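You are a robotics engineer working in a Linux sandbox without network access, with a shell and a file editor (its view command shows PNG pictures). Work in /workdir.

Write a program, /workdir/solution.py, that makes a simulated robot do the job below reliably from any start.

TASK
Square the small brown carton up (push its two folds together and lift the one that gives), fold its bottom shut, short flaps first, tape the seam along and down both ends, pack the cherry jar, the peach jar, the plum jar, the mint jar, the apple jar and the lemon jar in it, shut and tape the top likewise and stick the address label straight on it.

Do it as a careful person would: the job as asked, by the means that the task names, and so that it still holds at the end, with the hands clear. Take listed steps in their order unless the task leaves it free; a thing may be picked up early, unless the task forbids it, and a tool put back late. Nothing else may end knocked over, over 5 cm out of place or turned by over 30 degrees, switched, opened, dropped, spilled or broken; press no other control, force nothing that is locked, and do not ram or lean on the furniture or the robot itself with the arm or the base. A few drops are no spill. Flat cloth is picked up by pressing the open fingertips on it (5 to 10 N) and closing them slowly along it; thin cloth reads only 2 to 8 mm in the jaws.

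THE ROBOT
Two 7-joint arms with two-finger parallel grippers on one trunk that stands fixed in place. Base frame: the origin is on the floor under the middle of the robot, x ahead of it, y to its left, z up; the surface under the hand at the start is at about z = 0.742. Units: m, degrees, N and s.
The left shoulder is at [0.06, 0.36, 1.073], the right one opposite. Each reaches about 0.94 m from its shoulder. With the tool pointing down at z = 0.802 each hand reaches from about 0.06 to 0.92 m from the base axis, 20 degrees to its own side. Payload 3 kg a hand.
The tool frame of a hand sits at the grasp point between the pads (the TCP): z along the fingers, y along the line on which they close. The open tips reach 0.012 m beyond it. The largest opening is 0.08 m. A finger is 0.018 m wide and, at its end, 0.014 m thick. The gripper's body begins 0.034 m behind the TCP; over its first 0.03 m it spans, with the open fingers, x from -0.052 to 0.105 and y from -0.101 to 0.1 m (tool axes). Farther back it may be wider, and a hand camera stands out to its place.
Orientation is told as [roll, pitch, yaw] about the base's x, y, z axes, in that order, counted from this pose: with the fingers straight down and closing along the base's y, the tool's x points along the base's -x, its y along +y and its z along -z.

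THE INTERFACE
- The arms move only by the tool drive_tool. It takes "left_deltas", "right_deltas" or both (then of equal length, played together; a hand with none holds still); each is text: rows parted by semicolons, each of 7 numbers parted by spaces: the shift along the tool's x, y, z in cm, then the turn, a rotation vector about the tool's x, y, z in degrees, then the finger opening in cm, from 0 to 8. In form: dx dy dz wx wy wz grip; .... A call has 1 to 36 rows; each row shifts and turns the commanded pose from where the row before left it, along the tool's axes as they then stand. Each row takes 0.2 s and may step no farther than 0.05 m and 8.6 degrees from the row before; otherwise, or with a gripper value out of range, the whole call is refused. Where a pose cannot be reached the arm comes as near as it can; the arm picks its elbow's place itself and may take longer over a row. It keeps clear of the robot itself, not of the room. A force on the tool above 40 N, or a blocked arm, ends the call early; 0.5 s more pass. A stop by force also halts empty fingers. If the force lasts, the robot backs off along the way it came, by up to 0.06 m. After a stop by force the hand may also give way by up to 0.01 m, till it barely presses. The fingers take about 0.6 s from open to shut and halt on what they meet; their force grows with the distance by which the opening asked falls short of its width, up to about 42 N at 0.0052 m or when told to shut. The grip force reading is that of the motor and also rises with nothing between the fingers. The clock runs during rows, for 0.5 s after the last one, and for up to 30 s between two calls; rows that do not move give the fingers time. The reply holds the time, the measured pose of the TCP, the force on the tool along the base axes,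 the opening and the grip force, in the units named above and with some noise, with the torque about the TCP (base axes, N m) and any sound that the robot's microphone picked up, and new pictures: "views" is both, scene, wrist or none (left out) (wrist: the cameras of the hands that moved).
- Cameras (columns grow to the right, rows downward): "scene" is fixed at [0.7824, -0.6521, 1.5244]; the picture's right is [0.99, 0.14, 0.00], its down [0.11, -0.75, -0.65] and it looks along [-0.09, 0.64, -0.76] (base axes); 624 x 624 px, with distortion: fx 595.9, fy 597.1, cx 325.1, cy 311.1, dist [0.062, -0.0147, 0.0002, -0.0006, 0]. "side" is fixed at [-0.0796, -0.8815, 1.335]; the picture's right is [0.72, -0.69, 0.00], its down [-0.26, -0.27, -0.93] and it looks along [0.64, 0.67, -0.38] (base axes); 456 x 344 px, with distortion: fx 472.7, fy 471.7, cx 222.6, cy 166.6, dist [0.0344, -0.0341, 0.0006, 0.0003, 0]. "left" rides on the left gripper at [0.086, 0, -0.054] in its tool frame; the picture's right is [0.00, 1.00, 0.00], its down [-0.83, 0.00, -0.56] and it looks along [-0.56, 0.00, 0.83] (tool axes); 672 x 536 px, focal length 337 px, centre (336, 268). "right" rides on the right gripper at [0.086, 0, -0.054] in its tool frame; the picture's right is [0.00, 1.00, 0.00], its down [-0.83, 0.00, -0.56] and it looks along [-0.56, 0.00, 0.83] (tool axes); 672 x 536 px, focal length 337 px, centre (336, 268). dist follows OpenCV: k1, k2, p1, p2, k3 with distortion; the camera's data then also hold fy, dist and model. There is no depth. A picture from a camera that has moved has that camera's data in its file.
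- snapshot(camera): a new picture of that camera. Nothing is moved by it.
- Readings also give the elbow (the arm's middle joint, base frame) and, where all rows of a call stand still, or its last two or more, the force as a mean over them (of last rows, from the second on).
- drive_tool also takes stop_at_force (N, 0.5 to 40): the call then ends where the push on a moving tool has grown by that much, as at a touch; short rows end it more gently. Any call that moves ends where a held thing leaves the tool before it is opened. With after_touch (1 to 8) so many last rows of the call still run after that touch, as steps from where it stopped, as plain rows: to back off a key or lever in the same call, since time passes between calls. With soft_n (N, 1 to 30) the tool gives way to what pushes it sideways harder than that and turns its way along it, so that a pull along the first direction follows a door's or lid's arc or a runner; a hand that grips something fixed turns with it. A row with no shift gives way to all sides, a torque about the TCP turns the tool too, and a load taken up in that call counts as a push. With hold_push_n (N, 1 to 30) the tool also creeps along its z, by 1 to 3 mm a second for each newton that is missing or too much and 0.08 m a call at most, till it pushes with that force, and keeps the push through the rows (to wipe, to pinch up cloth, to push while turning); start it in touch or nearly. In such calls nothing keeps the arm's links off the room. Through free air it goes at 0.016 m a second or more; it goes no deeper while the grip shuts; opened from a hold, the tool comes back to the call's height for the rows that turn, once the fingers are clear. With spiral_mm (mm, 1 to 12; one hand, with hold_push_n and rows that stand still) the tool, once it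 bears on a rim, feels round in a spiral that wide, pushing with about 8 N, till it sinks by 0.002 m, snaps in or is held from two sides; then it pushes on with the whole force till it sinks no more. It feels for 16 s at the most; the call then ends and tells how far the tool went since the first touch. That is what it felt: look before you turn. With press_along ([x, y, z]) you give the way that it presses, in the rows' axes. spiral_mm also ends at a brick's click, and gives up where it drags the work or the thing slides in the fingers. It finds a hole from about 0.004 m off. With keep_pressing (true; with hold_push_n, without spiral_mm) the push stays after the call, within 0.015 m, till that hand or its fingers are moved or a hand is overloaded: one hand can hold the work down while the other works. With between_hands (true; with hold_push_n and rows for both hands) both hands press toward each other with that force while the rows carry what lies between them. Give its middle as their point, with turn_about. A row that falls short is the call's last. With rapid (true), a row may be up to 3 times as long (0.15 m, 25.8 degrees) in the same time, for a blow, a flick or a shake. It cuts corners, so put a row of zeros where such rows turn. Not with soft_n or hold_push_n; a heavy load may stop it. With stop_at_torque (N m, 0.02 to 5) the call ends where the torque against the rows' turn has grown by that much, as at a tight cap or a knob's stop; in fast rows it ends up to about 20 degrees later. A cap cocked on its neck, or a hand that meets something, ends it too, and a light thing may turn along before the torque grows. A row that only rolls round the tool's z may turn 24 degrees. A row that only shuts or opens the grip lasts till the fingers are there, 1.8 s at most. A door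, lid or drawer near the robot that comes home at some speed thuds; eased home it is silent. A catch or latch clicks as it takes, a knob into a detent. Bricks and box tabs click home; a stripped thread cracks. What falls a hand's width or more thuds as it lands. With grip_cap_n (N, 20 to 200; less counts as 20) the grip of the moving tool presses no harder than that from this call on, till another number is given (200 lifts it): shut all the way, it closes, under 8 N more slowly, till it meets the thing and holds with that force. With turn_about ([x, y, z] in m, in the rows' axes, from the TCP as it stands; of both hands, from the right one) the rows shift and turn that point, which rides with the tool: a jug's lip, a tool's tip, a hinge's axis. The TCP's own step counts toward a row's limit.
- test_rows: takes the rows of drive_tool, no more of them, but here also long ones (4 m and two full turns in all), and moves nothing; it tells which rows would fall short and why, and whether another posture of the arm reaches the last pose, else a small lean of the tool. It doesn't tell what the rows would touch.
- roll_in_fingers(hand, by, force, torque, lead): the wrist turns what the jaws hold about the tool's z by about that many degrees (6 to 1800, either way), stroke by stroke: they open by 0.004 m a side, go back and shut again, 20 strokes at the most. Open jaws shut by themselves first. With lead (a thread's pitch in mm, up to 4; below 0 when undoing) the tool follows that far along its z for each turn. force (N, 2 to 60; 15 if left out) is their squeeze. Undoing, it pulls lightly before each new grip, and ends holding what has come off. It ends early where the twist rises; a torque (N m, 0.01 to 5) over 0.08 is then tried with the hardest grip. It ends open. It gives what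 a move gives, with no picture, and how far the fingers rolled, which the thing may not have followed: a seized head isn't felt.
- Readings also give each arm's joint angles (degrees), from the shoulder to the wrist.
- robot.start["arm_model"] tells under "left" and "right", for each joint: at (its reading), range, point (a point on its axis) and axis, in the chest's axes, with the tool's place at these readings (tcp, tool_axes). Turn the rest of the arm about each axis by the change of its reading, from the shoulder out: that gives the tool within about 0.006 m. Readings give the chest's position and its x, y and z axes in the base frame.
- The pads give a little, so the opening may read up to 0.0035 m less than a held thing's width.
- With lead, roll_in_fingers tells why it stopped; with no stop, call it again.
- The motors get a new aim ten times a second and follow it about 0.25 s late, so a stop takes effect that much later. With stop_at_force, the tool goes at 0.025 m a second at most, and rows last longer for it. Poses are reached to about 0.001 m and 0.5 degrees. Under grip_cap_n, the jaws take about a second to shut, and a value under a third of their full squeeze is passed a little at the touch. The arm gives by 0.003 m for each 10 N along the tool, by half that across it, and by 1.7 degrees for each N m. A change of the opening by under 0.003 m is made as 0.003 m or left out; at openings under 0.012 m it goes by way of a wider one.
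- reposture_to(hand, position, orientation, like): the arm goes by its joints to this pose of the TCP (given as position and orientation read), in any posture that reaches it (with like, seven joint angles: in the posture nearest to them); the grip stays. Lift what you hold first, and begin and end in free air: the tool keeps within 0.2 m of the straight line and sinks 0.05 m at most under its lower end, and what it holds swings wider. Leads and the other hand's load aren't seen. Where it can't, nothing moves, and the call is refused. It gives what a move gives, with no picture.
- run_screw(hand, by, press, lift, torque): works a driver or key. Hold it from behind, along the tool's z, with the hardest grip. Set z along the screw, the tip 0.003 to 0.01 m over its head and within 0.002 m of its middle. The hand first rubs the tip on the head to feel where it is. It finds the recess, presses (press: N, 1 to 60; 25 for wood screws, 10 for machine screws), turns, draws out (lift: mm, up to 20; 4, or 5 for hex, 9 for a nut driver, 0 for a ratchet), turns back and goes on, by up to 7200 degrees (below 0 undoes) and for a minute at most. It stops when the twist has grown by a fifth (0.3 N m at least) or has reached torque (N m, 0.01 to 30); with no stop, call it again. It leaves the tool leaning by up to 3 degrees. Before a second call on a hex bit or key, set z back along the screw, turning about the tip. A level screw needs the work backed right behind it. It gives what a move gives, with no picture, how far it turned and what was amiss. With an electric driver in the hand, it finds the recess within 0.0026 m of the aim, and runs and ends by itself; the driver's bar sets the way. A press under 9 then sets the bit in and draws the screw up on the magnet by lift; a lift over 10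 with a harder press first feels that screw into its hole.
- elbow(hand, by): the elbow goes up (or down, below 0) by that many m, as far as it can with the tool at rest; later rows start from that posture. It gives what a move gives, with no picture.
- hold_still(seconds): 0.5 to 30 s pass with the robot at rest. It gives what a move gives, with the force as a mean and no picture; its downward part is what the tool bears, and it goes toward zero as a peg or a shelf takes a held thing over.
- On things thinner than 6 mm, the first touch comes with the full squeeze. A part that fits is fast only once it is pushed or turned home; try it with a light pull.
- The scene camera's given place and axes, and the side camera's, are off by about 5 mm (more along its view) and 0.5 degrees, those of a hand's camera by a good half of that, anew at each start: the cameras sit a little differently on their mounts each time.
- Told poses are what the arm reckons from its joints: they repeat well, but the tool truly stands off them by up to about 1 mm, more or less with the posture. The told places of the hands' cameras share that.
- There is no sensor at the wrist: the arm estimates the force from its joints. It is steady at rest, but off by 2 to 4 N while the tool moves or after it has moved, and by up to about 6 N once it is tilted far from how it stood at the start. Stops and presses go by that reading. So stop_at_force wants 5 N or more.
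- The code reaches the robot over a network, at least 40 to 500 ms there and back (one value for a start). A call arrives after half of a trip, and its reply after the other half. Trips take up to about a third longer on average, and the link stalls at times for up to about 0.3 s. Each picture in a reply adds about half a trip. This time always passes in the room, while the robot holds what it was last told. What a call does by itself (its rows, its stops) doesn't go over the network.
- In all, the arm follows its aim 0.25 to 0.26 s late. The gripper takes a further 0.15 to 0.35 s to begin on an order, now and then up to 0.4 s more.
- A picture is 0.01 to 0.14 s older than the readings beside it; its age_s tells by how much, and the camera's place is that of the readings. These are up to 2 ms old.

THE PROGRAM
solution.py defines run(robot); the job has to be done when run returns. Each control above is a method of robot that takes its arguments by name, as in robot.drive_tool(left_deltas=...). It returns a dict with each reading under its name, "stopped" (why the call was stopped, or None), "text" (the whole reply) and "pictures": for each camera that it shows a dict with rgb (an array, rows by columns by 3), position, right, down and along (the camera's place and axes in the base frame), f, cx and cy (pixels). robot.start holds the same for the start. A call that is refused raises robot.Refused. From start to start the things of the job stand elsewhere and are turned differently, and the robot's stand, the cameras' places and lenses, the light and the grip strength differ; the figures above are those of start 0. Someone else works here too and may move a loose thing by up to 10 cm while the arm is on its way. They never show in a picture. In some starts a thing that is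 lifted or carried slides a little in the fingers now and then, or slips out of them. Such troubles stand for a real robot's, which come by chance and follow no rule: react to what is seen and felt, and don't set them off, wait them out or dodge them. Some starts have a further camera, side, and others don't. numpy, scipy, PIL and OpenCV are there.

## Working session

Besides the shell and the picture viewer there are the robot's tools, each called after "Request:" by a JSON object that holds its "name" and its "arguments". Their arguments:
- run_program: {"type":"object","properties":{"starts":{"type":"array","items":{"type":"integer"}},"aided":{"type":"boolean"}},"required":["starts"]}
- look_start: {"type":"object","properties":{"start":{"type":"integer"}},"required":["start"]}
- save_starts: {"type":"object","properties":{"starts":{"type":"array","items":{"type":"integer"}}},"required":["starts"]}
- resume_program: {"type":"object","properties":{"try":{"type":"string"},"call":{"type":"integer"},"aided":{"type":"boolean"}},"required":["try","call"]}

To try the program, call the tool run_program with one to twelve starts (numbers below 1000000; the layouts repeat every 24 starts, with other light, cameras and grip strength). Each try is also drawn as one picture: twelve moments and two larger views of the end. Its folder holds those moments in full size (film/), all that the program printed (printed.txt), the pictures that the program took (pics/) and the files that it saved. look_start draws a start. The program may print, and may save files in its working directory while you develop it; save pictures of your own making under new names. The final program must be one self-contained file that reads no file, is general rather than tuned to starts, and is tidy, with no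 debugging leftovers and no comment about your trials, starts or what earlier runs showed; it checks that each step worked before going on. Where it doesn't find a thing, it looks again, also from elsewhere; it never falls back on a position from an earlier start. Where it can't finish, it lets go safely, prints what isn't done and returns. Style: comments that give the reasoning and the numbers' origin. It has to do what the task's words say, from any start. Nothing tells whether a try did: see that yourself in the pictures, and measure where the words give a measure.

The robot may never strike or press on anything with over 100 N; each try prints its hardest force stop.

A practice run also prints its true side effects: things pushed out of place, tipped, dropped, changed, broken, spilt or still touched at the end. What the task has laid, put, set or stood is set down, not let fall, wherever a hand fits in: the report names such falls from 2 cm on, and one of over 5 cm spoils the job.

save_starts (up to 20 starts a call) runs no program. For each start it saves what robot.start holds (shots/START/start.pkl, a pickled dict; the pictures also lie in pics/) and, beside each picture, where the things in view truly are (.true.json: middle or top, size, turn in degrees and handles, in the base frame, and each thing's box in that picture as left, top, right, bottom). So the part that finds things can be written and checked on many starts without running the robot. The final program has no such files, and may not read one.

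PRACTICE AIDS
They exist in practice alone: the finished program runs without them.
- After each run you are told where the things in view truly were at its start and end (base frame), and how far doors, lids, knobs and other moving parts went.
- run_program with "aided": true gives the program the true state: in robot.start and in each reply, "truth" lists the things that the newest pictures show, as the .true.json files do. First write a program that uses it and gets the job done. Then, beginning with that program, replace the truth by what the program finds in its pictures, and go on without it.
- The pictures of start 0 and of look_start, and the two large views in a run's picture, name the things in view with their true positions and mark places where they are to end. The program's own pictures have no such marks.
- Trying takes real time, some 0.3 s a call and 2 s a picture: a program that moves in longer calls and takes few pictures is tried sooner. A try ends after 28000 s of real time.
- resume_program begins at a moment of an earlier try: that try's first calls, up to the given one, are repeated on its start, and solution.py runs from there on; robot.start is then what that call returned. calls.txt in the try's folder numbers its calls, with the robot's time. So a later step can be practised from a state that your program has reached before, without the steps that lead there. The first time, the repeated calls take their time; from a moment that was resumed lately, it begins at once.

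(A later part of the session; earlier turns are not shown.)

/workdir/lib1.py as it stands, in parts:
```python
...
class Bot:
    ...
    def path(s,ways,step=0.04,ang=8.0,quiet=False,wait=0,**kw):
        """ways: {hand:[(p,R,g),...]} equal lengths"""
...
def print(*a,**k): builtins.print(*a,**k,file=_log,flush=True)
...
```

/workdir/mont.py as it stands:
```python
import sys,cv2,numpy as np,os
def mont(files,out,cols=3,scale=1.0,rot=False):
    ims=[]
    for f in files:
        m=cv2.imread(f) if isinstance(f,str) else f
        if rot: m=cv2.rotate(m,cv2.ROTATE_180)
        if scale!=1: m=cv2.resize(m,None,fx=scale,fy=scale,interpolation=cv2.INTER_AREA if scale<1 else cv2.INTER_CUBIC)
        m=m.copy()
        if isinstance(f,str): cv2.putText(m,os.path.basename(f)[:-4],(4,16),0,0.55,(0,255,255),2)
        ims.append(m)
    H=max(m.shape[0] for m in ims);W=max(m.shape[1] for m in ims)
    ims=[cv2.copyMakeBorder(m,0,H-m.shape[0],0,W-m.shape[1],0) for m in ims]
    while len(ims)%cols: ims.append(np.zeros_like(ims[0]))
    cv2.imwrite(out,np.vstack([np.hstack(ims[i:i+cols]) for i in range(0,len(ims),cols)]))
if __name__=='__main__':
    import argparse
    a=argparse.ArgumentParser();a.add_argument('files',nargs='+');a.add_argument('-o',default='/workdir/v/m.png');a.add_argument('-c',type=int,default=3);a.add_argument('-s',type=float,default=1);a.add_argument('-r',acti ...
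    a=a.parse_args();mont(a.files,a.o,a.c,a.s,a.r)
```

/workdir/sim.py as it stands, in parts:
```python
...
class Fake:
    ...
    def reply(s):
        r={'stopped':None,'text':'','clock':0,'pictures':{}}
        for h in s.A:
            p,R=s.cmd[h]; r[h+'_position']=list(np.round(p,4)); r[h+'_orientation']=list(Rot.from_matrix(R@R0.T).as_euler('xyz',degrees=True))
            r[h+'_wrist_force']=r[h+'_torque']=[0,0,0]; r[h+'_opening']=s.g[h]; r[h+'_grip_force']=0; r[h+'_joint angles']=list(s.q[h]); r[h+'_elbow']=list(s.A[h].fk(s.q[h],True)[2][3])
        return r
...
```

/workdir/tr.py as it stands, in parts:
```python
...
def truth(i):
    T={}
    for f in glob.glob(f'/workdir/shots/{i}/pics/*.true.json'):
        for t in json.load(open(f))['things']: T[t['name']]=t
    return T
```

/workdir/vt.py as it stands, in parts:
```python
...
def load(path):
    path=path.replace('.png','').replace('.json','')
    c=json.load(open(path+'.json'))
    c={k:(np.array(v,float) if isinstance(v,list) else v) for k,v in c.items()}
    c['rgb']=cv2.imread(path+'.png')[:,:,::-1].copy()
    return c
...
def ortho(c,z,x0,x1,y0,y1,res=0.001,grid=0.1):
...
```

View /workdir/v/m.png

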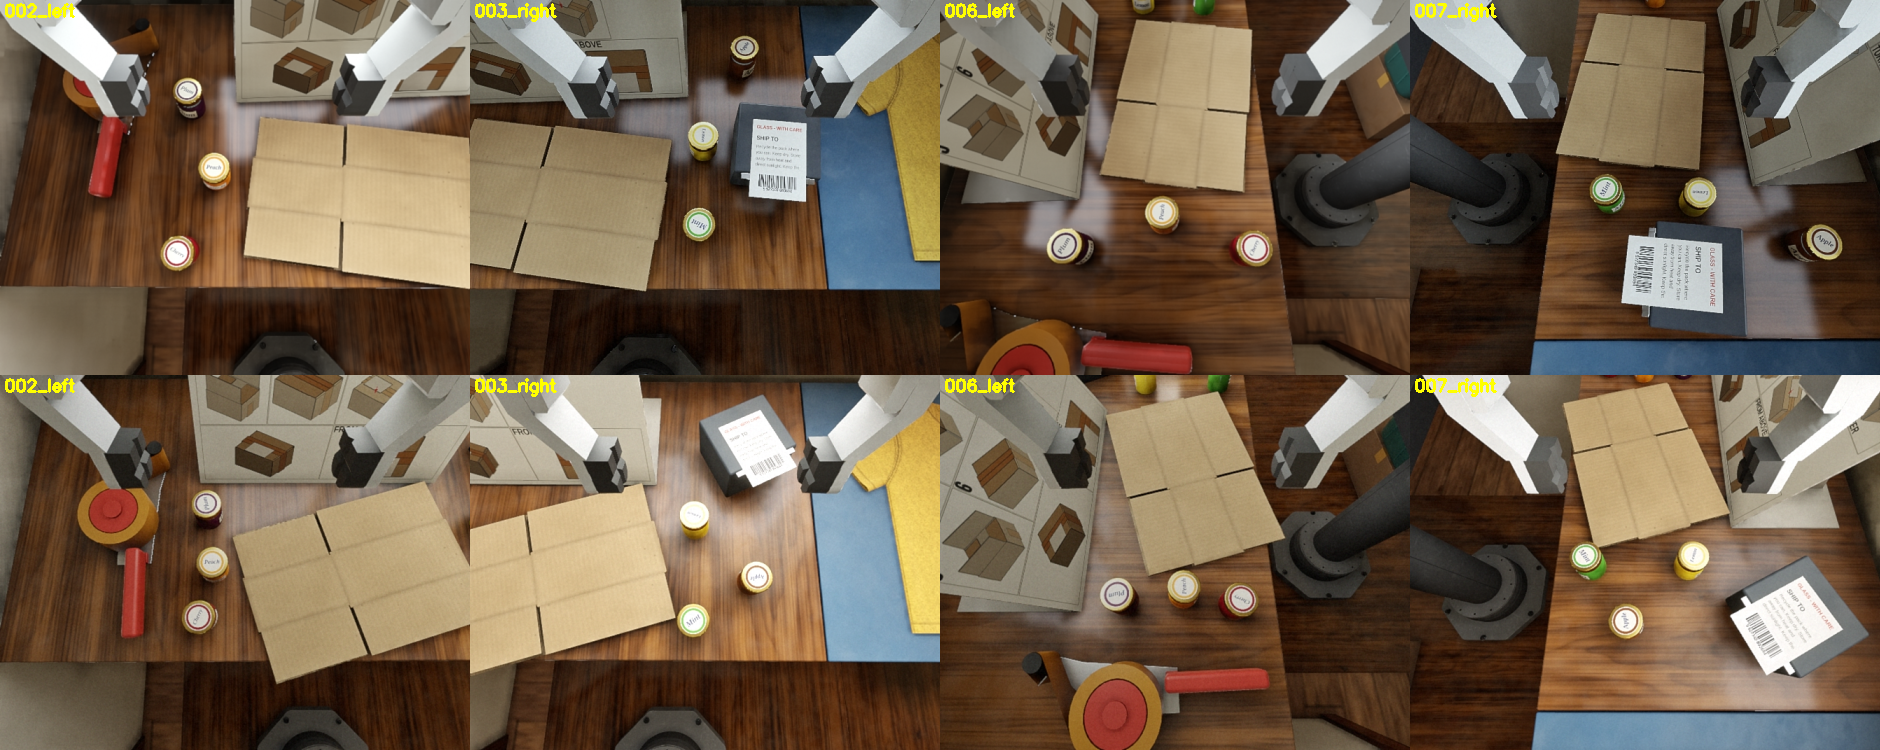

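```bash
cd /workdir; cat > /tmp/a.py <<'E'
import sys; sys.path.insert(0,'/workdir')
import vt,glob,pickle,cv2,numpy as np
from mont import mont
ims=[]
for s in (24,27,29,32,34,35):
    d=glob.glob(f'runs/051_start{s}')[0]; T=pickle.load(open(d+'/truth.pkl','rb'))
    for n in 'cherry peach plum mint apple lemon'.split():
        c=T[n+' jar']['centre']
        for f in (('002_left','006_left') if c[1]>0.05 else ('003_right','007_right')):
            v=vt.load(d+'/pics/'+f); m=vt.ortho(v,0.798,c[0]-.036,c[0]+.036,c[1]-.036,c[1]+.036,0.0005,0)[:144,:144]; m[72,::4]=(255,0,0); m[::4,72]=(255,0,0); ims.append(m)
mont(ims,'v/m.png',cols=12)
E
python3 /tmp/a.py
```

```text
(no output)
```

View /workdir/v/m.png

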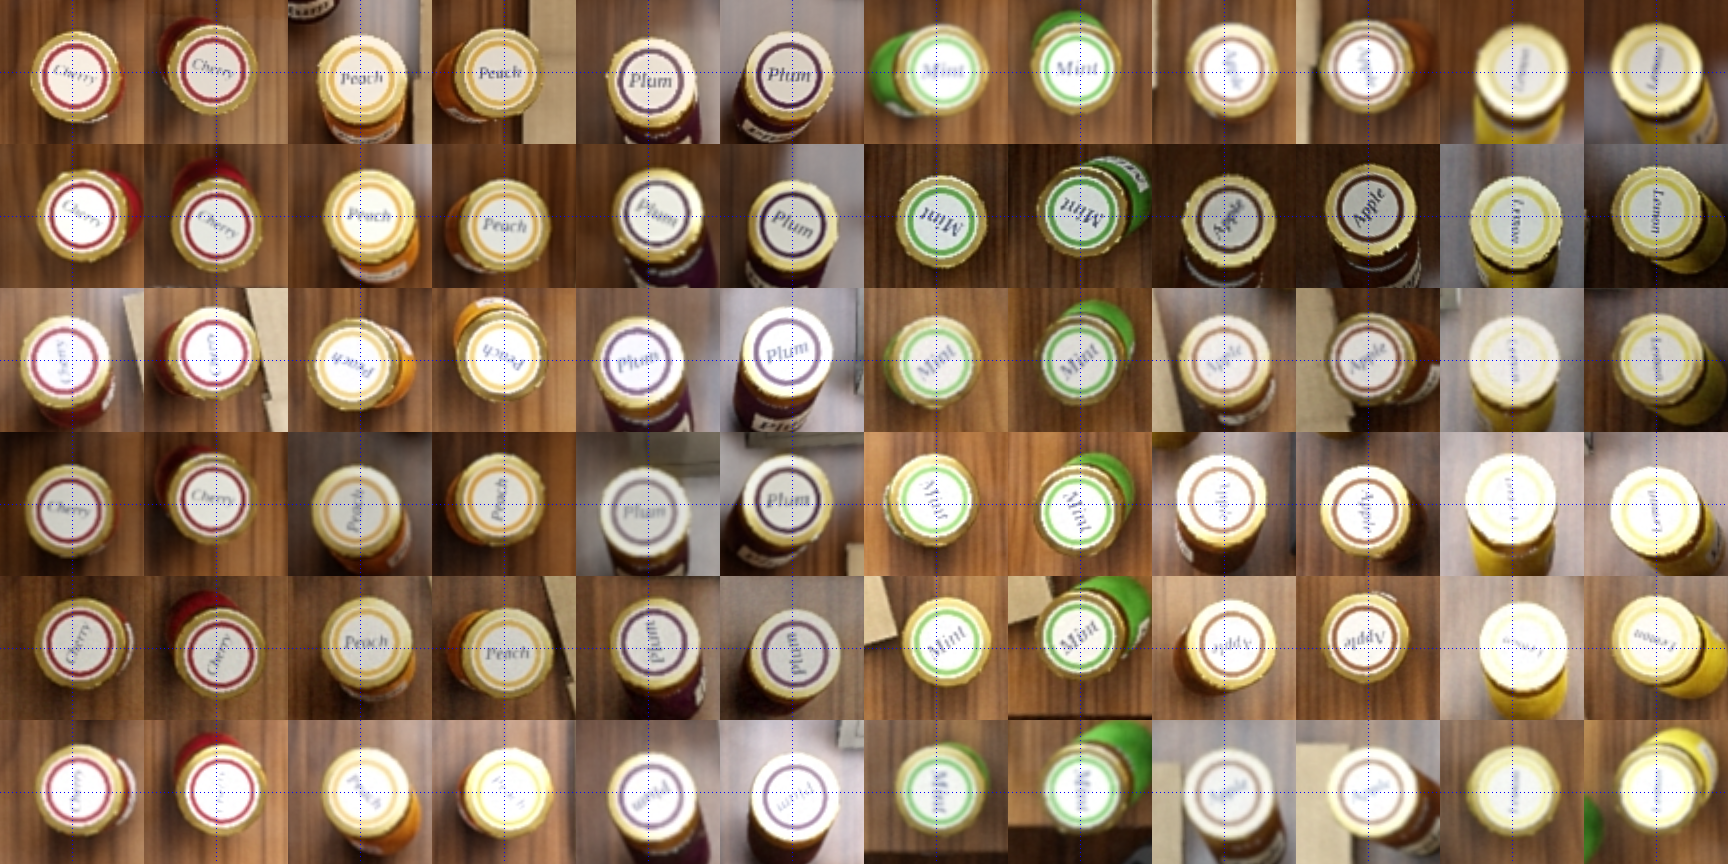

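```bash
cd /workdir; mkdir -p src; cat > src/a_base.py <<'E'
"""Squares up a flat carton, tapes it, packs six jars in it, shuts it and labels it.

Units are metres and degrees, finger openings in moves are in cm. All is found with the two hand
cameras; contact is felt as lag, the distance by which a compliant arm stays behind its aim.
"""
import warnings

import cv2
import numpy as np
from scipy.optimize import least_squares, linear_sum_assignment
from scipy.spatial.transform import Rotation

warnings.filterwarnings("ignore")  # gimbal lock of level hands, means over hidden pixels

X, Y, Z = np.eye(3)
HANDS = ("left", "right")
SIDE = {"left": 1, "right": -1}
TABLE = 0.742  # height of the work surface, from the robot's description
TIP = 0.012    # the fingertips reach this far beyond the TCP

# Sizes of the things, as they measure in the pictures.
HALF_L, HALF_W = 0.107, 0.0765  # from the carton's middle to the middle of its walls
WALL_H, FLAP, CARD = 0.09, 0.076, 0.003
JAR_R, JAR_H = 0.023, 0.056
LID_RING = 0.0146               # radius of the coloured ring on a lid
LABEL_L, LABEL_W = 0.114, 0.076
LABEL_Z = TABLE + 0.075         # the label lies on top of its feeder


class Trouble(Exception):
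    """A step did not work."""


def vec(*values):
    return np.array(values, float)


def sin(angle):
    return np.sin(np.radians(angle))


def cos(angle):
    return np.cos(np.radians(angle))


def norm(v):
    return np.linalg.norm(v, axis=-1)


def turn(axis, angle):
    return Rotation.from_rotvec(np.asarray(axis, float) / norm(axis) * np.radians(angle)).as_matrix()


DOWN = np.diag([-1.0, 1.0, -1.0])  # the tool's axes at orientation [0, 0, 0]


def down(yaw=0.0, roll=0.0, pitch=0.0):
    """Fingers down and turned by yaw, then leant about the base's x (roll) and y (pitch)."""
    return turn(Y, pitch) @ turn(X, roll) @ turn(Z, yaw) @ DOWN


def box_corners(xs, ys, zs):
    return np.array([(x, y, z) for x in xs for y in ys for z in zs], float)


class Frame:
    """A level frame: a runs along the heading, n to its left, h up."""

    def __init__(self, x, y, heading, z):
        self.origin, self.heading = vec(x, y, z), heading
        self.axes = turn(Z, heading)
        self.along, self.left = self.axes[:, 0], self.axes[:, 1]

    def at(self, a, n, h=0.0):
        return self.origin + self.axes @ vec(a, n, h)

    def world(self, points):
        return self.origin + points @ self.axes.T

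    def local(self, points):
        return (points - self.origin) @ self.axes

    def down(self, yaw=0.0, roll=0.0, pitch=0.0):
        return self.axes @ down(yaw, roll, pitch)

    @property
    def pose(self):
        return vec(*self.origin[:2], self.heading)
E
cat > src/b_see.py <<'E'


# ---------------------------------------------------------------- seeing

class View:
    """A hand camera's picture. Pixels that show the robot's hands are NaN."""

    def __init__(self, hand, picture, hiding, mount):
        self.hand, self.focal = hand, picture["f"]
        self.centre = vec(picture["cx"], picture["cy"])
        self.told_place = np.array(picture["position"], float)
        self.told_axes = np.column_stack([picture["right"], picture["down"], picture["along"]])
        self.remount(mount)
        self.rgb = picture["rgb"].astype(np.float32)
        hidden = np.zeros(self.rgb.shape[:2], np.uint8)
        for corners in hiding:
            corners = corners[(corners - self.place) @ self.axes[:, 2] > 0.02]
            if len(corners) > 2:
                cv2.fillConvexPoly(hidden, cv2.convexHull(self.pixels(corners).astype(np.int32)), 1)
        self.rgb[hidden > 0] = np.nan

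    def remount(self, mount):
        """mount: how the camera truly sits against its told place, a shift and a turn in its own axes."""
        self.place = self.told_place + self.told_axes @ mount[:3]
        self.axes = self.told_axes @ Rotation.from_rotvec(mount[3:], degrees=True).as_matrix()

    def pixels(self, points):
        rays = (points - self.place) @ self.axes
        return self.centre + self.focal * rays[..., :2] / np.maximum(rays[..., 2:], 1e-3)

    def cast(self, pixel, z):
        ray = self.axes @ np.append((pixel - self.centre) / self.focal, 1.0)
        return self.place + ray * (z - self.place[2]) / ray[2]

    def colours(self, points):
        """The colours seen at a two-dimensional array of points."""
        uv = np.clip(self.pixels(points), -9, 9999).astype(np.float32)
        return cv2.remap(self.rgb, uv, None, cv2.INTER_LINEAR, borderValue=(np.nan,) * 3)


def level_grid(middle, reach, z, step):
    xs, ys = (np.arange(c - r, c + r, step) for c, r in zip(middle, np.broadcast_to(reach, 2)))
    return np.stack([*np.meshgrid(xs, ys, indexing="ij"), np.full((len(xs), len(ys)), z)], -1)


def circle(radius, count):
    angles = np.arange(count) * 360 / count
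    return radius * np.column_stack([cos(angles), sin(angles), 0 * angles])


# Each of these rises where the named thing begins, whatever the exposure and the colour cast.

def cardness(rgb):
    """Card is brighter and yellower than wood, and yellower than glare."""
    return (2 * rgb[..., 1] - 0.7 * rgb[..., 0] - rgb[..., 2]) / 60


def redness(rgb):
    return 4 * (rgb[..., 0] + rgb[..., 2] - 2 * rgb[..., 1]) / (rgb.sum(-1) + 60)


def whiteness(rgb):
    return rgb.min(-1) / 100


def edge(start, end, spacing=0.006, margin=0.004):
    """Points along a straight edge with their outward direction, for an outline run anticlockwise."""
    start, end = np.array(start, float), np.array(end, float)
    length = norm(end - start)
    shares = np.linspace(margin, length - margin, max(2, int(length / spacing))) / length
    outward = np.cross(end - start, Z)
    return np.array([(start + (end - start) * s, outward / norm(outward)) for s in shares])


def rectangle(length, width, h=0.0, spacing=0.006):
    corners = [(a * length / 2, n * width / 2, h) for a, n in ((1, -1), (1, 1), (-1, 1), (-1, -1))]
    return np.vstack([edge(corners[i - 1], corners[i], spacing) for i in range(4)])


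def search_outline(views, outline, feature, z, middle, reach, headings, step=0.003):
    """The pose (x, y, heading) near the middle at which the outline best follows the pictures' edges."""
    half = int(norm(outline[:, 0, :2]).max() / step) + 2
    grid = level_grid(middle, np.add(reach, half * step), z, step)
    slopes = np.zeros((2, *grid.shape[:2]), np.float32)
    for view in views:
        level = cv2.GaussianBlur(feature(view.colours(grid)), (0, 0), 1.2)
        slope = np.nan_to_num(np.gradient(level))
        # Saturated, so that a long faint edge counts for more than a short glaring one.
        slopes += slope / (np.hypot(*slope) + 0.05)
    best = (-np.inf, None)
    for heading in headings:
        points, outward = (outline @ turn(Z, heading).T).transpose(1, 0, 2)
        cells = tuple(np.round(points[:, :2] / step).astype(int).T + half)
        score = 0
        for axis in range(2):
            kernel = np.zeros((2 * half + 1,) * 2, np.float32)
            np.add.at(kernel, cells, -outward[:, axis])
            score = score + cv2.filter2D(slopes[axis], -1, kernel)[half:-half, half:-half]
        i, j = np.unravel_index(score.argmax(), score.shape)
        if score[i, j] > best[0]:
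            best = (score[i, j], vec(*grid[i + half, j + half, :2], heading))
    return best[1]


def fit_outline(views, shape, feature, z, guess, spread):
    """Moves an outline onto the nearest edges in the pictures.

    guess holds x, y, heading and then the arguments of shape; spread is how far each may be off.
    Returns the fitted values and the share of the visible outline that lies on an edge.
    """
    def placed(values):
        frame, outline = Frame(*values[:3], z), shape(*values[3:])
        return frame.world(outline[:, 0]), outline[:, 1] @ frame.axes.T

    guess, spread = np.array(guess, float), np.array(spread, float)
    values, share = guess, 0.0
    for reach in (0.012, 0.006, 0.004):
        points, outward = placed(values)
        offsets = np.arange(-reach - 0.002, reach + 0.00201, 0.0005)
        sideways = np.cross(Z, outward)
        found, visible = [], 0
        for view in views:
            lines = points[:, None] + outward[:, None] * offsets[:, None]
            level = sum(feature(view.colours(lines + sideways[:, None] * s)) for s in (-0.002, 0, 0.002)) / 3
            level = cv2.blur(np.nan_to_num(level, nan=1e4), (3, 1))
            fall = level[:, :-6] - level[:, 6:]  # over 3 mm, which spans a blurred edge
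            seen = level.max(1) < 100
            peak = (fall * (1 - 0.4 * (offsets[3:-3] / reach) ** 2)).argmax(1)
            usable = seen & (fall.max(1) > 0.08)
            pixel = view.pixels(points + outward * offsets[3:-3][peak, None])
            tangent = view.pixels(points + sideways * 0.001) - view.pixels(points)
            across = tangent[:, ::-1] * (1, -1) / norm(tangent)[:, None]
            # Scaled so that the misses come out in metres at the thing.
            across *= ((points - view.place) @ view.axes[:, 2] / view.focal)[:, None]
            found.append((view, usable, pixel, across))
            visible += seen.sum()

        def misses(trial):
            moved = placed(trial)[0]
            return np.concatenate([((v.pixels(moved) - p) * a).sum(1)[u] for v, u, p, a in found])

        def cost(trial):
            return np.append(misses(trial) / (reach / 6), (trial - guess) / spread)

        values = least_squares(cost, values, loss="cauchy", x_scale=spread, max_nfev=15).x
        # An outline that is mostly hidden cannot reach a good share.
        share = (abs(misses(values)) < 0.002).sum() / max(visible, 0.45 * len(points))
    return values, share


def ring_depth(view, middles, radius=LID_RING):
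    """How much darker than the white on both sides the ring is, in blue, at 24 places round each middle."""
    blue = [view.colours(middles[:, None] + circle(radius + d, 24))[..., 2] for d in (-0.003, 0, 0.0026)]
    return (blue[0] + blue[2]) / 2 - blue[1], np.minimum(blue[0], blue[2]) - blue[1]


def find_lids(view, middle, reach, z=TABLE + JAR_H):
    """Upright jars in one picture: a list of (pixel of the lid's middle, its ring's tint)."""
    step = 0.0015
    grid = level_grid(middle, reach, z, step)
    blue = view.colours(grid)[..., 2]

    def shifted(offset):
        shift = np.float32([[1, 0, -offset[1] / step], [0, 1, -offset[0] / step]])
        return cv2.warpAffine(blue, shift, blue.shape[::-1], borderValue=np.nan)

    # A lid is a white disc with a dark ring, brighter than what lies round it.
    score = 0
    for way in circle(1.0, 16):
        inner, ring, outer, beyond = (shifted(way * r) for r in (0.011, LID_RING, 0.0172, 0.025))
        score = score + np.tanh(((inner + outer) / 2 - ring) / 8) + 0.6 * np.tanh((inner - beyond) / 25)
    score = np.nan_to_num(score / 16)
    lids = []
    while score.max() > 0.8 and len(lids) < 12:
        i, j = np.unravel_index(score.argmax(), score.shape)
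        score[max(i - 20, 0):i + 21, max(j - 20, 0):j + 21] = 0
        near = level_grid(grid[i, j, :2], 0.0024, z, 0.0002).reshape(-1, 3)
        depth, clear = ring_depth(view, near)
        k = np.nan_to_num(np.sqrt(np.maximum(depth, 0)).mean(1)).argmax()
        if (clear[k] > -2).mean() > 0.55 and (depth[k] > 2).mean() > 0.8:
            white, ring = (view.colours(near[k] + circle(r, 24)[None])[0] for r in (0.0105, LID_RING))
            tint = 1 - np.median(ring, 0) / np.percentile(white, 70, 0)
            lids.append((view.pixels(near[k]), tint))
    return lids
E
cat > vdev.py <<'E'
"""offline access to saved pictures as View objects"""
import sys,glob,json,pickle,cv2,numpy as np
def build(parts=None):
    return ''.join(open(f).read() for f in sorted(glob.glob('/workdir/src/*.py')))
exec(build())
np.set_printoptions(precision=4,suppress=True,linewidth=200)
def finger_hulls(p,R,g):
    F=np.array([(x,y,z) for x in(-.013,.013) for y,z in((-.004,.016),(.018,.016),(.03,-.02),(.03,-.05),(-.004,-.05))])
    return [p+((F+[0,g/2,0])*[1,s,1])@R.T for s in(1,-1)]
def loadv(path,g=0.08,mount=np.zeros(6)):
    c=json.load(open(path+'.json')); c['rgb']=cv2.imread(path+'.png')[:,:,::-1].copy()
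    A=np.column_stack([c['right'],c['down'],c['along']]); C=np.column_stack([(0,1,0),(-.827,0,-.563),(-.563,0,.827)]); R=A@np.linalg.inv(C); p=np.array(c['position'])-R@(0.086,0,-0.054)
    return View(path.split('_')[-1],c,finger_hulls(p,R,g),mount)
def survey(s):
    d=glob.glob(f'/workdir/runs/051_start{s}')[0]
    return [loadv(d+'/pics/'+f) for f in('000_left','000_right','002_left','003_right','006_left','007_right')],pickle.load(open(d+'/truth.pkl','rb'))
NAMES='cherry peach plum mint apple lemon'.split()
E
cat > /tmp/a.py <<'E'
import sys,time; sys.path.insert(0,'/workdir')
from vdev import *
tint={n:[] for n in NAMES}
for s in range(24,36):
    Vs,T=survey(s); J=np.array([T[n+' jar']['centre'] for n in NAMES]); out=[]; t=time.time()
    for v in Vs:
        o=''
        for px,c in find_lids(v,(0.75,0.05),(0.23,0.55)):
            p=v.cast(px,0.798); d=norm((J-p)[:,:2]); k=d.argmin()
            if d[k]<0.015: o+=NAMES[k][:2]+'%d'%round(d[k]*1000); tint[NAMES[k]].append(c)
            else: o+=' FALSE%s '%p[:2].round(2)
        out.append(o)
    print(s,'%.1fs'%(time.time()-t),' | '.join(out))
for n in NAMES: a=np.array(tint[n]); u=a/norm(a)[:,None]; print(n,len(a),np.median(u,0),u.std(0),np.percentile(norm(a),[0,50,100]))
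E
python3 /tmp/a.py
```

```text
24 0.5s pl6ch3pe5le10 | ap5mi5 | ch2pl5pe3 | ap4le5mi3 | ch2pe2pl2 FALSE[0.9  0.32]  | ap3mi3le2
25 0.5s pe3pl4ap6ch3 | mi3le2ap2 | pl3ch3pe3 | le1ap1mi2 | ch3pe3pl4 | mi2le2ap1
26 0.5s ch1pe1pl1 | ap1mi1le3 | ch1pe1pl1 | ap1mi1le2 | ch1pe1pl1 | ap2le3mi2
27 0.5s ch4pl4pe4 | mi4le4ap4 | ch5pe4pl4 | mi4le3ap3 | ch5pe5pl4 | mi2ap4le2
28 0.5s ch4pl4pe5 | ap7mi8le6 | pe6pl6ch6 | ap6mi6le5 | pe5ch4pl5 | ap3mi5le5
29 0.5s ch5pe5pl6 | ap1mi1le1 | ch4pe4pl5 | ap0mi1le1 | ch3pe2pl5 | mi1ap1le1
30 0.5s ch3pe4ap8 | mi6ap4le2 | ch2pl4pe2 | ap4mi5le2 | ch2pe2pl1 | ap2mi2le3Traceback (most recent call last):
  File "/tmp/a.py", line 5, in <module>
    Vs,T=survey(s); J=np.array([T[n+' jar']['centre'] for n in NAMES]); out=[]; t=time.time()
         ~~~~~~^^^
  File "/workdir/vdev.py", line 16, in survey
    return [loadv(d+'/pics/'+f) for f in('000_left','000_right','002_left','003_right','006_left','007_right')],pickle.load(open(d+'/truth.pkl','rb'))
            ~~~~~^^^^^^^^^^^^^^
  File "/workdir/vdev.py", line 11, in loadv
    c=json.load(open(path+'.json')); c['rgb']=cv2.imread(path+'.png')[:,:,::-1].copy()
                ~~~~^^^^^^^^^^^^^^
FileNotFoundError: [Errno 2] No such file or directory: '/workdir/runs/051_start31/pics/006_left.json'
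```

```bash
cd /workdir; ls runs/051_start31/pics | grep png | tr '\n' ' '; python3 - <<'E'
s=open('vdev.py').read()
s=s.replace("[loadv(d+'/pics/'+f) for f in('000_left','000_right','002_left','003_right','006_left','007_right')]","[loadv(f[:-4]) for f in sorted(glob.glob(d+'/pics/*t.png'))]")
open('vdev.py','w').write(s)
E
python3 /tmp/a.py | tail -11
```

```text
000_left.png 000_right.png 000_scene.png 000_side.png 002_left.png 003_right.png 005_left.png 007_right.png 31 0.5s pl1pe2ch1 | ap2le2mi3 | ch1pe1pl0 | ap1le2mi5 FALSE[0.63 0.14]  | pe1pl1ch2 | ap1mi5le2
32 0.5s pl7pe5ch5 | le4mi3ap4 | pl4pe4ch4 | ap2le3mi2 | pe3ch3pl3 | ap4le4mi4
33 0.5s ch2pl3pe3 | ap4mi3le4 | pe2pl2ch1 | ap3mi2le3 | pe2ch2pl2 | ap1mi1
34 0.4s pe5ch4pl5 FALSE[0.7  0.46]  | ap5mi6le6 | pe4ch4pl4 | mi6ap4le5 | pe3pl3ch4 | ap5mi6le5
35 0.5s ch1pe0pl2ap5 | ap2mi2le1 | ch3pl2pe2 | mi2ap2le1 | ch3pe2pl3 FALSE[0.9  0.47]  | mi1ap1le1
cherry 36 [0.3609 0.6661 0.6481] [0.0313 0.0142 0.0105] [0.3134 0.9284 1.2227]
peach 36 [0.1381 0.3969 0.9074] [0.0377 0.068  0.0307] [0.1331 0.4941 0.6857]
plum 35 [0.5326 0.6294 0.5688] [0.015  0.0186 0.0169] [0.3167 0.8176 1.3212]
mint 36 [0.6023 0.3286 0.7246] [0.0266 0.0665 0.0358] [0.1779 0.5513 1.1452]
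apple 39 [0.4198 0.5868 0.6935] [0.0417 0.0104 0.0295] [0.1525 0.6853 1.269 ]
lemon 35 [0.0937 0.1678 0.9809] [0.0341 0.0584 0.0114] [0.0517 0.2556 0.6897]
```

```bash
cd /workdir; cat >> src/b_see.py <<'E'


# Direction of the light that each lid's ring takes away (red, green, blue), in the task's order.
JAR_TINTS = {"cherry": (0.36, 0.67, 0.65), "peach": (0.14, 0.40, 0.91), "plum": (0.53, 0.63, 0.57),
             "mint": (0.60, 0.33, 0.72), "apple": (0.42, 0.59, 0.69), "lemon": (0.09, 0.17, 0.98)}


def gather_lids(views, middle, reach):
    """Groups the lids of several pictures by place: one list of (view, pixel, tint) for each jar."""
    groups = []
    for view in views:
        for pixel, tint in find_lids(view, middle, reach):
            place = view.cast(pixel, TABLE + JAR_H)
            same = [group for group in groups if norm(lid_place(group) - place) < 0.02]
            if same:
                same[0].append((view, pixel, tint))
            else:
                groups.append([(view, pixel, tint)])
    return groups


def lid_place(group):
    places = np.array([view.cast(pixel, TABLE + JAR_H) for view, pixel, _ in group])
    ranges = norm(places - [view.place for view, _, _ in group])
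    return np.average(places, 0, ranges ** -4)  # near, steep views are much the better ones


def name_jars(groups, names):
    """Gives each name the group whose ring has the best fitting tint. A lid seen only once counts less."""
    tints = np.array([sum(tint for _, _, tint in group) for group in groups]).reshape(-1, 3)
    cost = norm((tints / norm(tints)[:, None])[None] - np.array([JAR_TINTS[name] for name in names])[:, None])
    rows, columns = linear_sum_assignment(cost + [0.5 / len(group) for group in groups])
    return {names[row]: groups[column] for row, column in zip(rows, columns)}


def fit_mounts(groups):
    """How each hand camera truly sits: a lid must come out at the same place from every side."""
    spread = np.repeat([0.002, 0.25], 3)  # the told mounts are off by about 3 mm and 0.3 degrees in all

    def cost(values):
        mounts = dict(zip(HANDS, values.reshape(2, 6) * spread))
        misses = []
        for group in groups:
            for view, _, _ in group:
                view.remount(mounts[view.hand])
            place = lid_place(group)
            misses += [(view.pixels(place) - pixel) / 0.5 for view, pixel, _ in group]
        return np.concatenate([values, *misses])

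    values = least_squares(cost, np.zeros(12), loss="soft_l1", f_scale=2.0).x
    return dict(zip(HANDS, values.reshape(2, 6) * spread))
E
python3 - <<'E'
s=open('src/b_see.py').read()
s=s.replace("""        if (clear[k] > -2).mean() > 0.55 and (depth[k] > 2).mean() > 0.8:
            white, ring = (view.colours(near[k] + circle(r, 24)[None])[0] for r in (0.0105, LID_RING))
            tint = 1 - np.median(ring, 0) / np.percentile(white, 70, 0)
            lids.append((view.pixels(near[k]), tint))
""","""        white, ring = (view.colours(near[k] + circle(r, 24)[None])[0] for r in (0.0105, LID_RING))
        white = np.percentile(white, 70, 0)
        ringed = (clear[k] > -2).mean() > 0.55 and (depth[k] > 2).mean() > 0.8
        if ringed and white.min() > max(70, 0.68 * white.max()) and depth[k].mean() > 5:
            lids.append((view.pixels(near[k]), 1 - np.median(ring, 0) / white))
""")
open('src/b_see.py','w').write(s)
E
cat > /tmp/a.py <<'E'
import sys,time; sys.path.insert(0,'/workdir')
from vdev import *
from mont import mont
ims=[];M={}
for s in range(24,36):
    Vs,T=survey(s); t=time.time()
    G=gather_lids(Vs,(0.75,0.05),(0.23,0.55)); J=name_jars(G,NAMES); e0=[norm((lid_place(J[n])-T[n+' jar']['centre'])[:2])*1000 for n in NAMES]
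    m=fit_mounts(list(J.values())); M[s]=m
    for v in Vs: v.remount(m[v.hand])
    e=[norm((lid_place(J[n])-T[n+' jar']['centre'])[:2])*1000 for n in NAMES]
    print(s,'%.1fs'%(time.time()-t),[len(g) for g in G],np.round(e0,1),np.round(e,1),*[np.round(m[h]*[1e3,1e3,1e3,1,1,1],1) for h in m])
    if s in(24,26,29,32):
        g=T['red tape gun']; F=Frame(*g['handles'][0][:2],g['yaw'],0)
        for v in(Vs[2],Vs[4]):
            P=level_grid((0.09,0.01),(0.17,0.08),0.785 if v is Vs[2] else 0.797,0.0005); im=np.nan_to_num(v.colours(F.world(P))).astype(np.uint8)[:,:,::-1].transpose(1,0,2)[::-1].copy()
            for a in range(0,680,40): im[::4,a]=(255,255,0)
            for a in range(20,320,40): im[a,::4]=(255,255,0)
            cv2.circle(im,(160,180),3,(0,255,0)); ims.append(im)
mont(ims,'v/m.png',cols=2); pickle.dump(M,open('v/mounts.pkl','wb'))
E
python3 /tmp/a.py
```

```text
24 0.8s [3, 3, 3, 3, 3, 3] [1.  2.2 3.1 1.7 2.6 1.9] [1.1 0.7 1.3 1.3 0.9 0.7] [ 0.8  1.8 -1.7 -0.2 -0.1  0.1] [ 1.7 -1.  -2.   0.1  0.2 -0.3]
25 0.7s [3, 3, 4, 3, 3, 3] [1.3 1.8 2.7 2.2 1.1 1.2] [1.4 1.4 1.2 1.5 1.4 1.7] [-2.7 -3.   0.1  0.   0.2 -0. ] [-0.7 -1.1  2.7 -0.2  0.1  0.1]
26 0.6s [3, 3, 3, 3, 3, 3] [0.7 1.1 0.3 0.6 0.5 2.3] [0.4 0.5 0.4 1.2 0.4 1.4] [-0.6 -0.3 -0.5  0.1 -0.   0. ] [ 1.  -0.2  0.3 -0.1  0.1 -0.4]
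27 0.8s [3, 3, 3, 3, 3, 3] [3.3 3.1 2.6 2.2 2.  1.3] [0.7 0.7 0.8 1.6 0.7 1.7] [ 1.8  0.3  0.1  0.2  0.5 -0. ] [ 1.7  0.5  0.7 -0.1  0.2  0. ]
28 0.7s [3, 3, 3, 3, 3, 3] [4.3 5.3 5.  4.3 3.7 4.3] [2.6 3.6 3.1 0.7 1.5 1.2] [ 0.2 -0.1 -3.1  0.   0.2  0.3] [-0.4  2.8 -0.1 -0.3  0.1 -0.1]
29 0.6s [3, 3, 3, 3, 3, 3] [3.  2.7 4.4 0.8 0.  0.6] [0.6 1.5 1.9 1.  0.5 0.4] [-2.  -0.4 -0.  -0.1 -0.3  0. ] [ 0.2 -0.2 -0.4 -0.1  0.   0. ]Traceback (most recent call last):
  File "/tmp/a.py", line 13, in <module>
    g=T['red tape gun']; F=Frame(*g['handles'][0][:2],g['yaw'],0)
      ~^^^^^^^^^^^^^^^^
KeyError: 'red tape gun'
```

View /workdir/v/m.png

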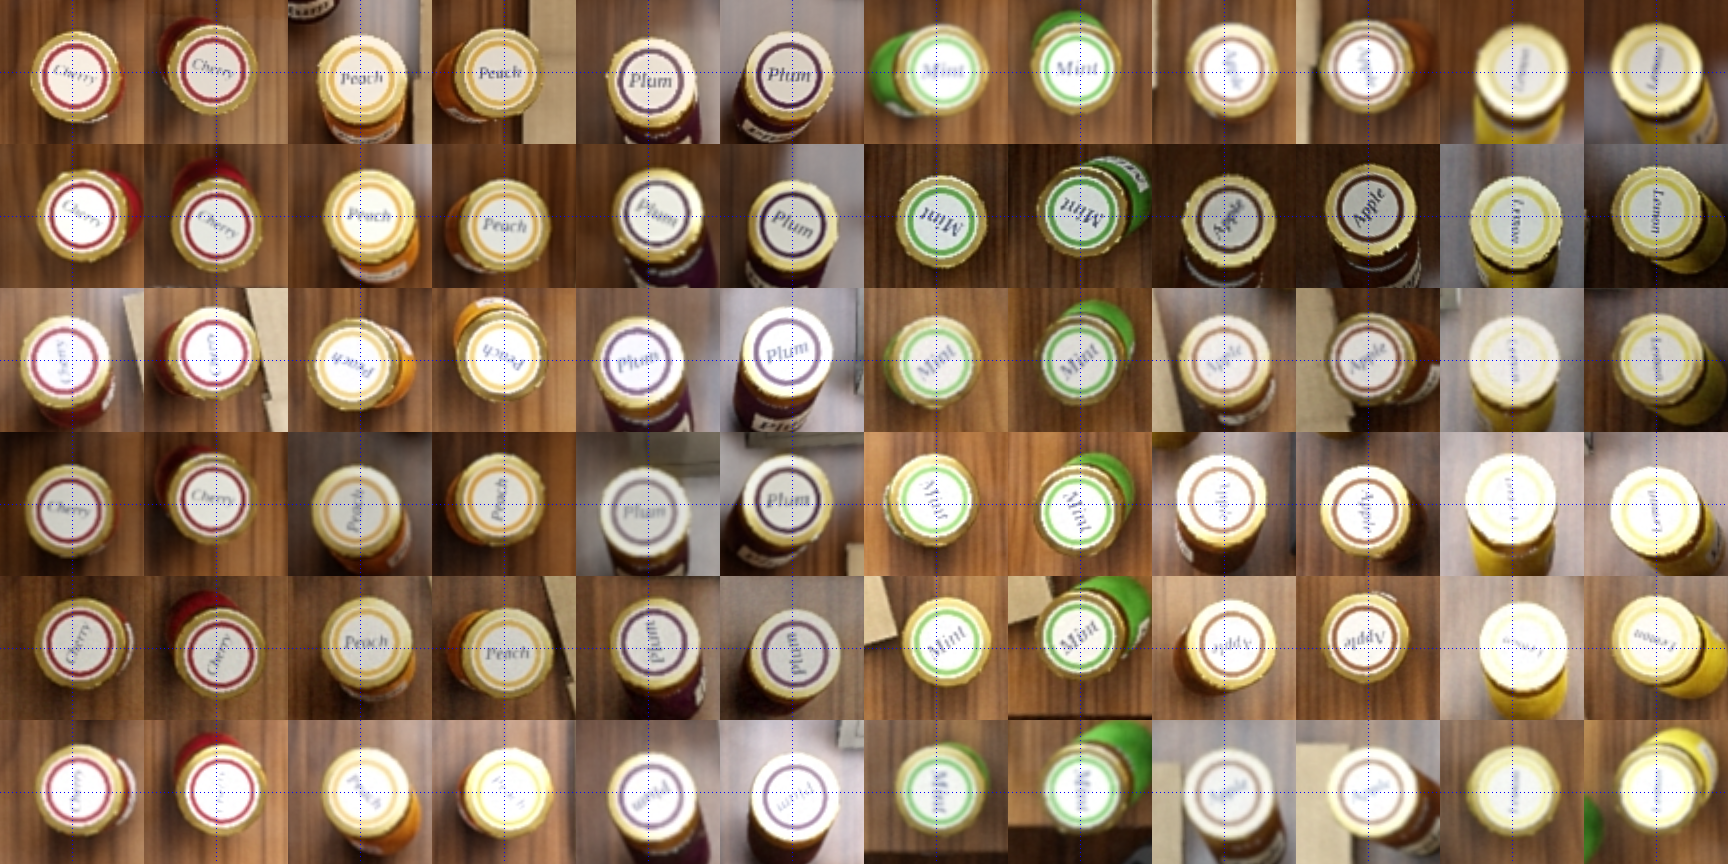

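```bash
cd /workdir; sed -i 's/if s in(24,26,29,32)/if s in(24,32,34)/' /tmp/a.py; python3 /tmp/a.py | tail -6
```

```text
30 0.7s [3, 3, 4, 3, 3, 2] [0.7 1.4 1.9 2.2 1.8 0.3] [1.  0.6 1.  2.  1.6 2.4] [ 0.7  1.7 -1.4 -0.2 -0.  -0.1] [ 1.8  0.8 -1.1 -0.3  0.2  0. ]
31 0.7s [3, 3, 3, 3, 3, 3, 1] [1.1 0.5 0.6 4.4 0.5 1.8] [0.8 0.3 0.9 2.3 0.8 0.8] [ 0.5 -0.   1.6 -0.   0.1 -0.1] [-0.3 -0.3 -4.1  0.   0.  -0.1]
32 0.8s [3, 3, 3, 3, 3, 3] [2.5 2.4 2.9 1.1 1.4 0.9] [1.4 0.7 0.7 1.9 1.8 2.3] [-2.   1.6 -1.3 -0.2 -0.2 -0. ] [-1.6 -1.9 -0.1  0.2 -0.2 -0. ]
33 0.6s [3, 3, 3, 3, 3, 2] [1.  1.6 1.7 1.9 3.  3.4] [0.3 0.8 0.9 1.7 2.8 0.5] [ 0.5 -0.8  1.5  0.1  0.1  0.1] [-0.8  1.2 -1.2 -0.2  0.   0.1]
34 0.8s [3, 3, 3, 3, 3, 3] [3.2 2.5 2.3 5.1 3.6 3.7] [0.4 0.8 0.8 1.3 0.6 0.7] [ 2.2 -1.2 -0.1  0.1  0.2  0.1] [ 2.5 -1.5 -2.3 -0.   0.3 -0. ]
35 0.7s [3, 3, 3, 4, 3, 3] [2.6 1.9 2.5 1.5 1.6 1.2] [1.6 1.4 1.8 0.9 1.1 1.1] [ 1.1 -0.2 -2.6  0.  -0.1  0.5] [-0.2 -0.6 -2.3 -0.1  0.1 -0.1]
```

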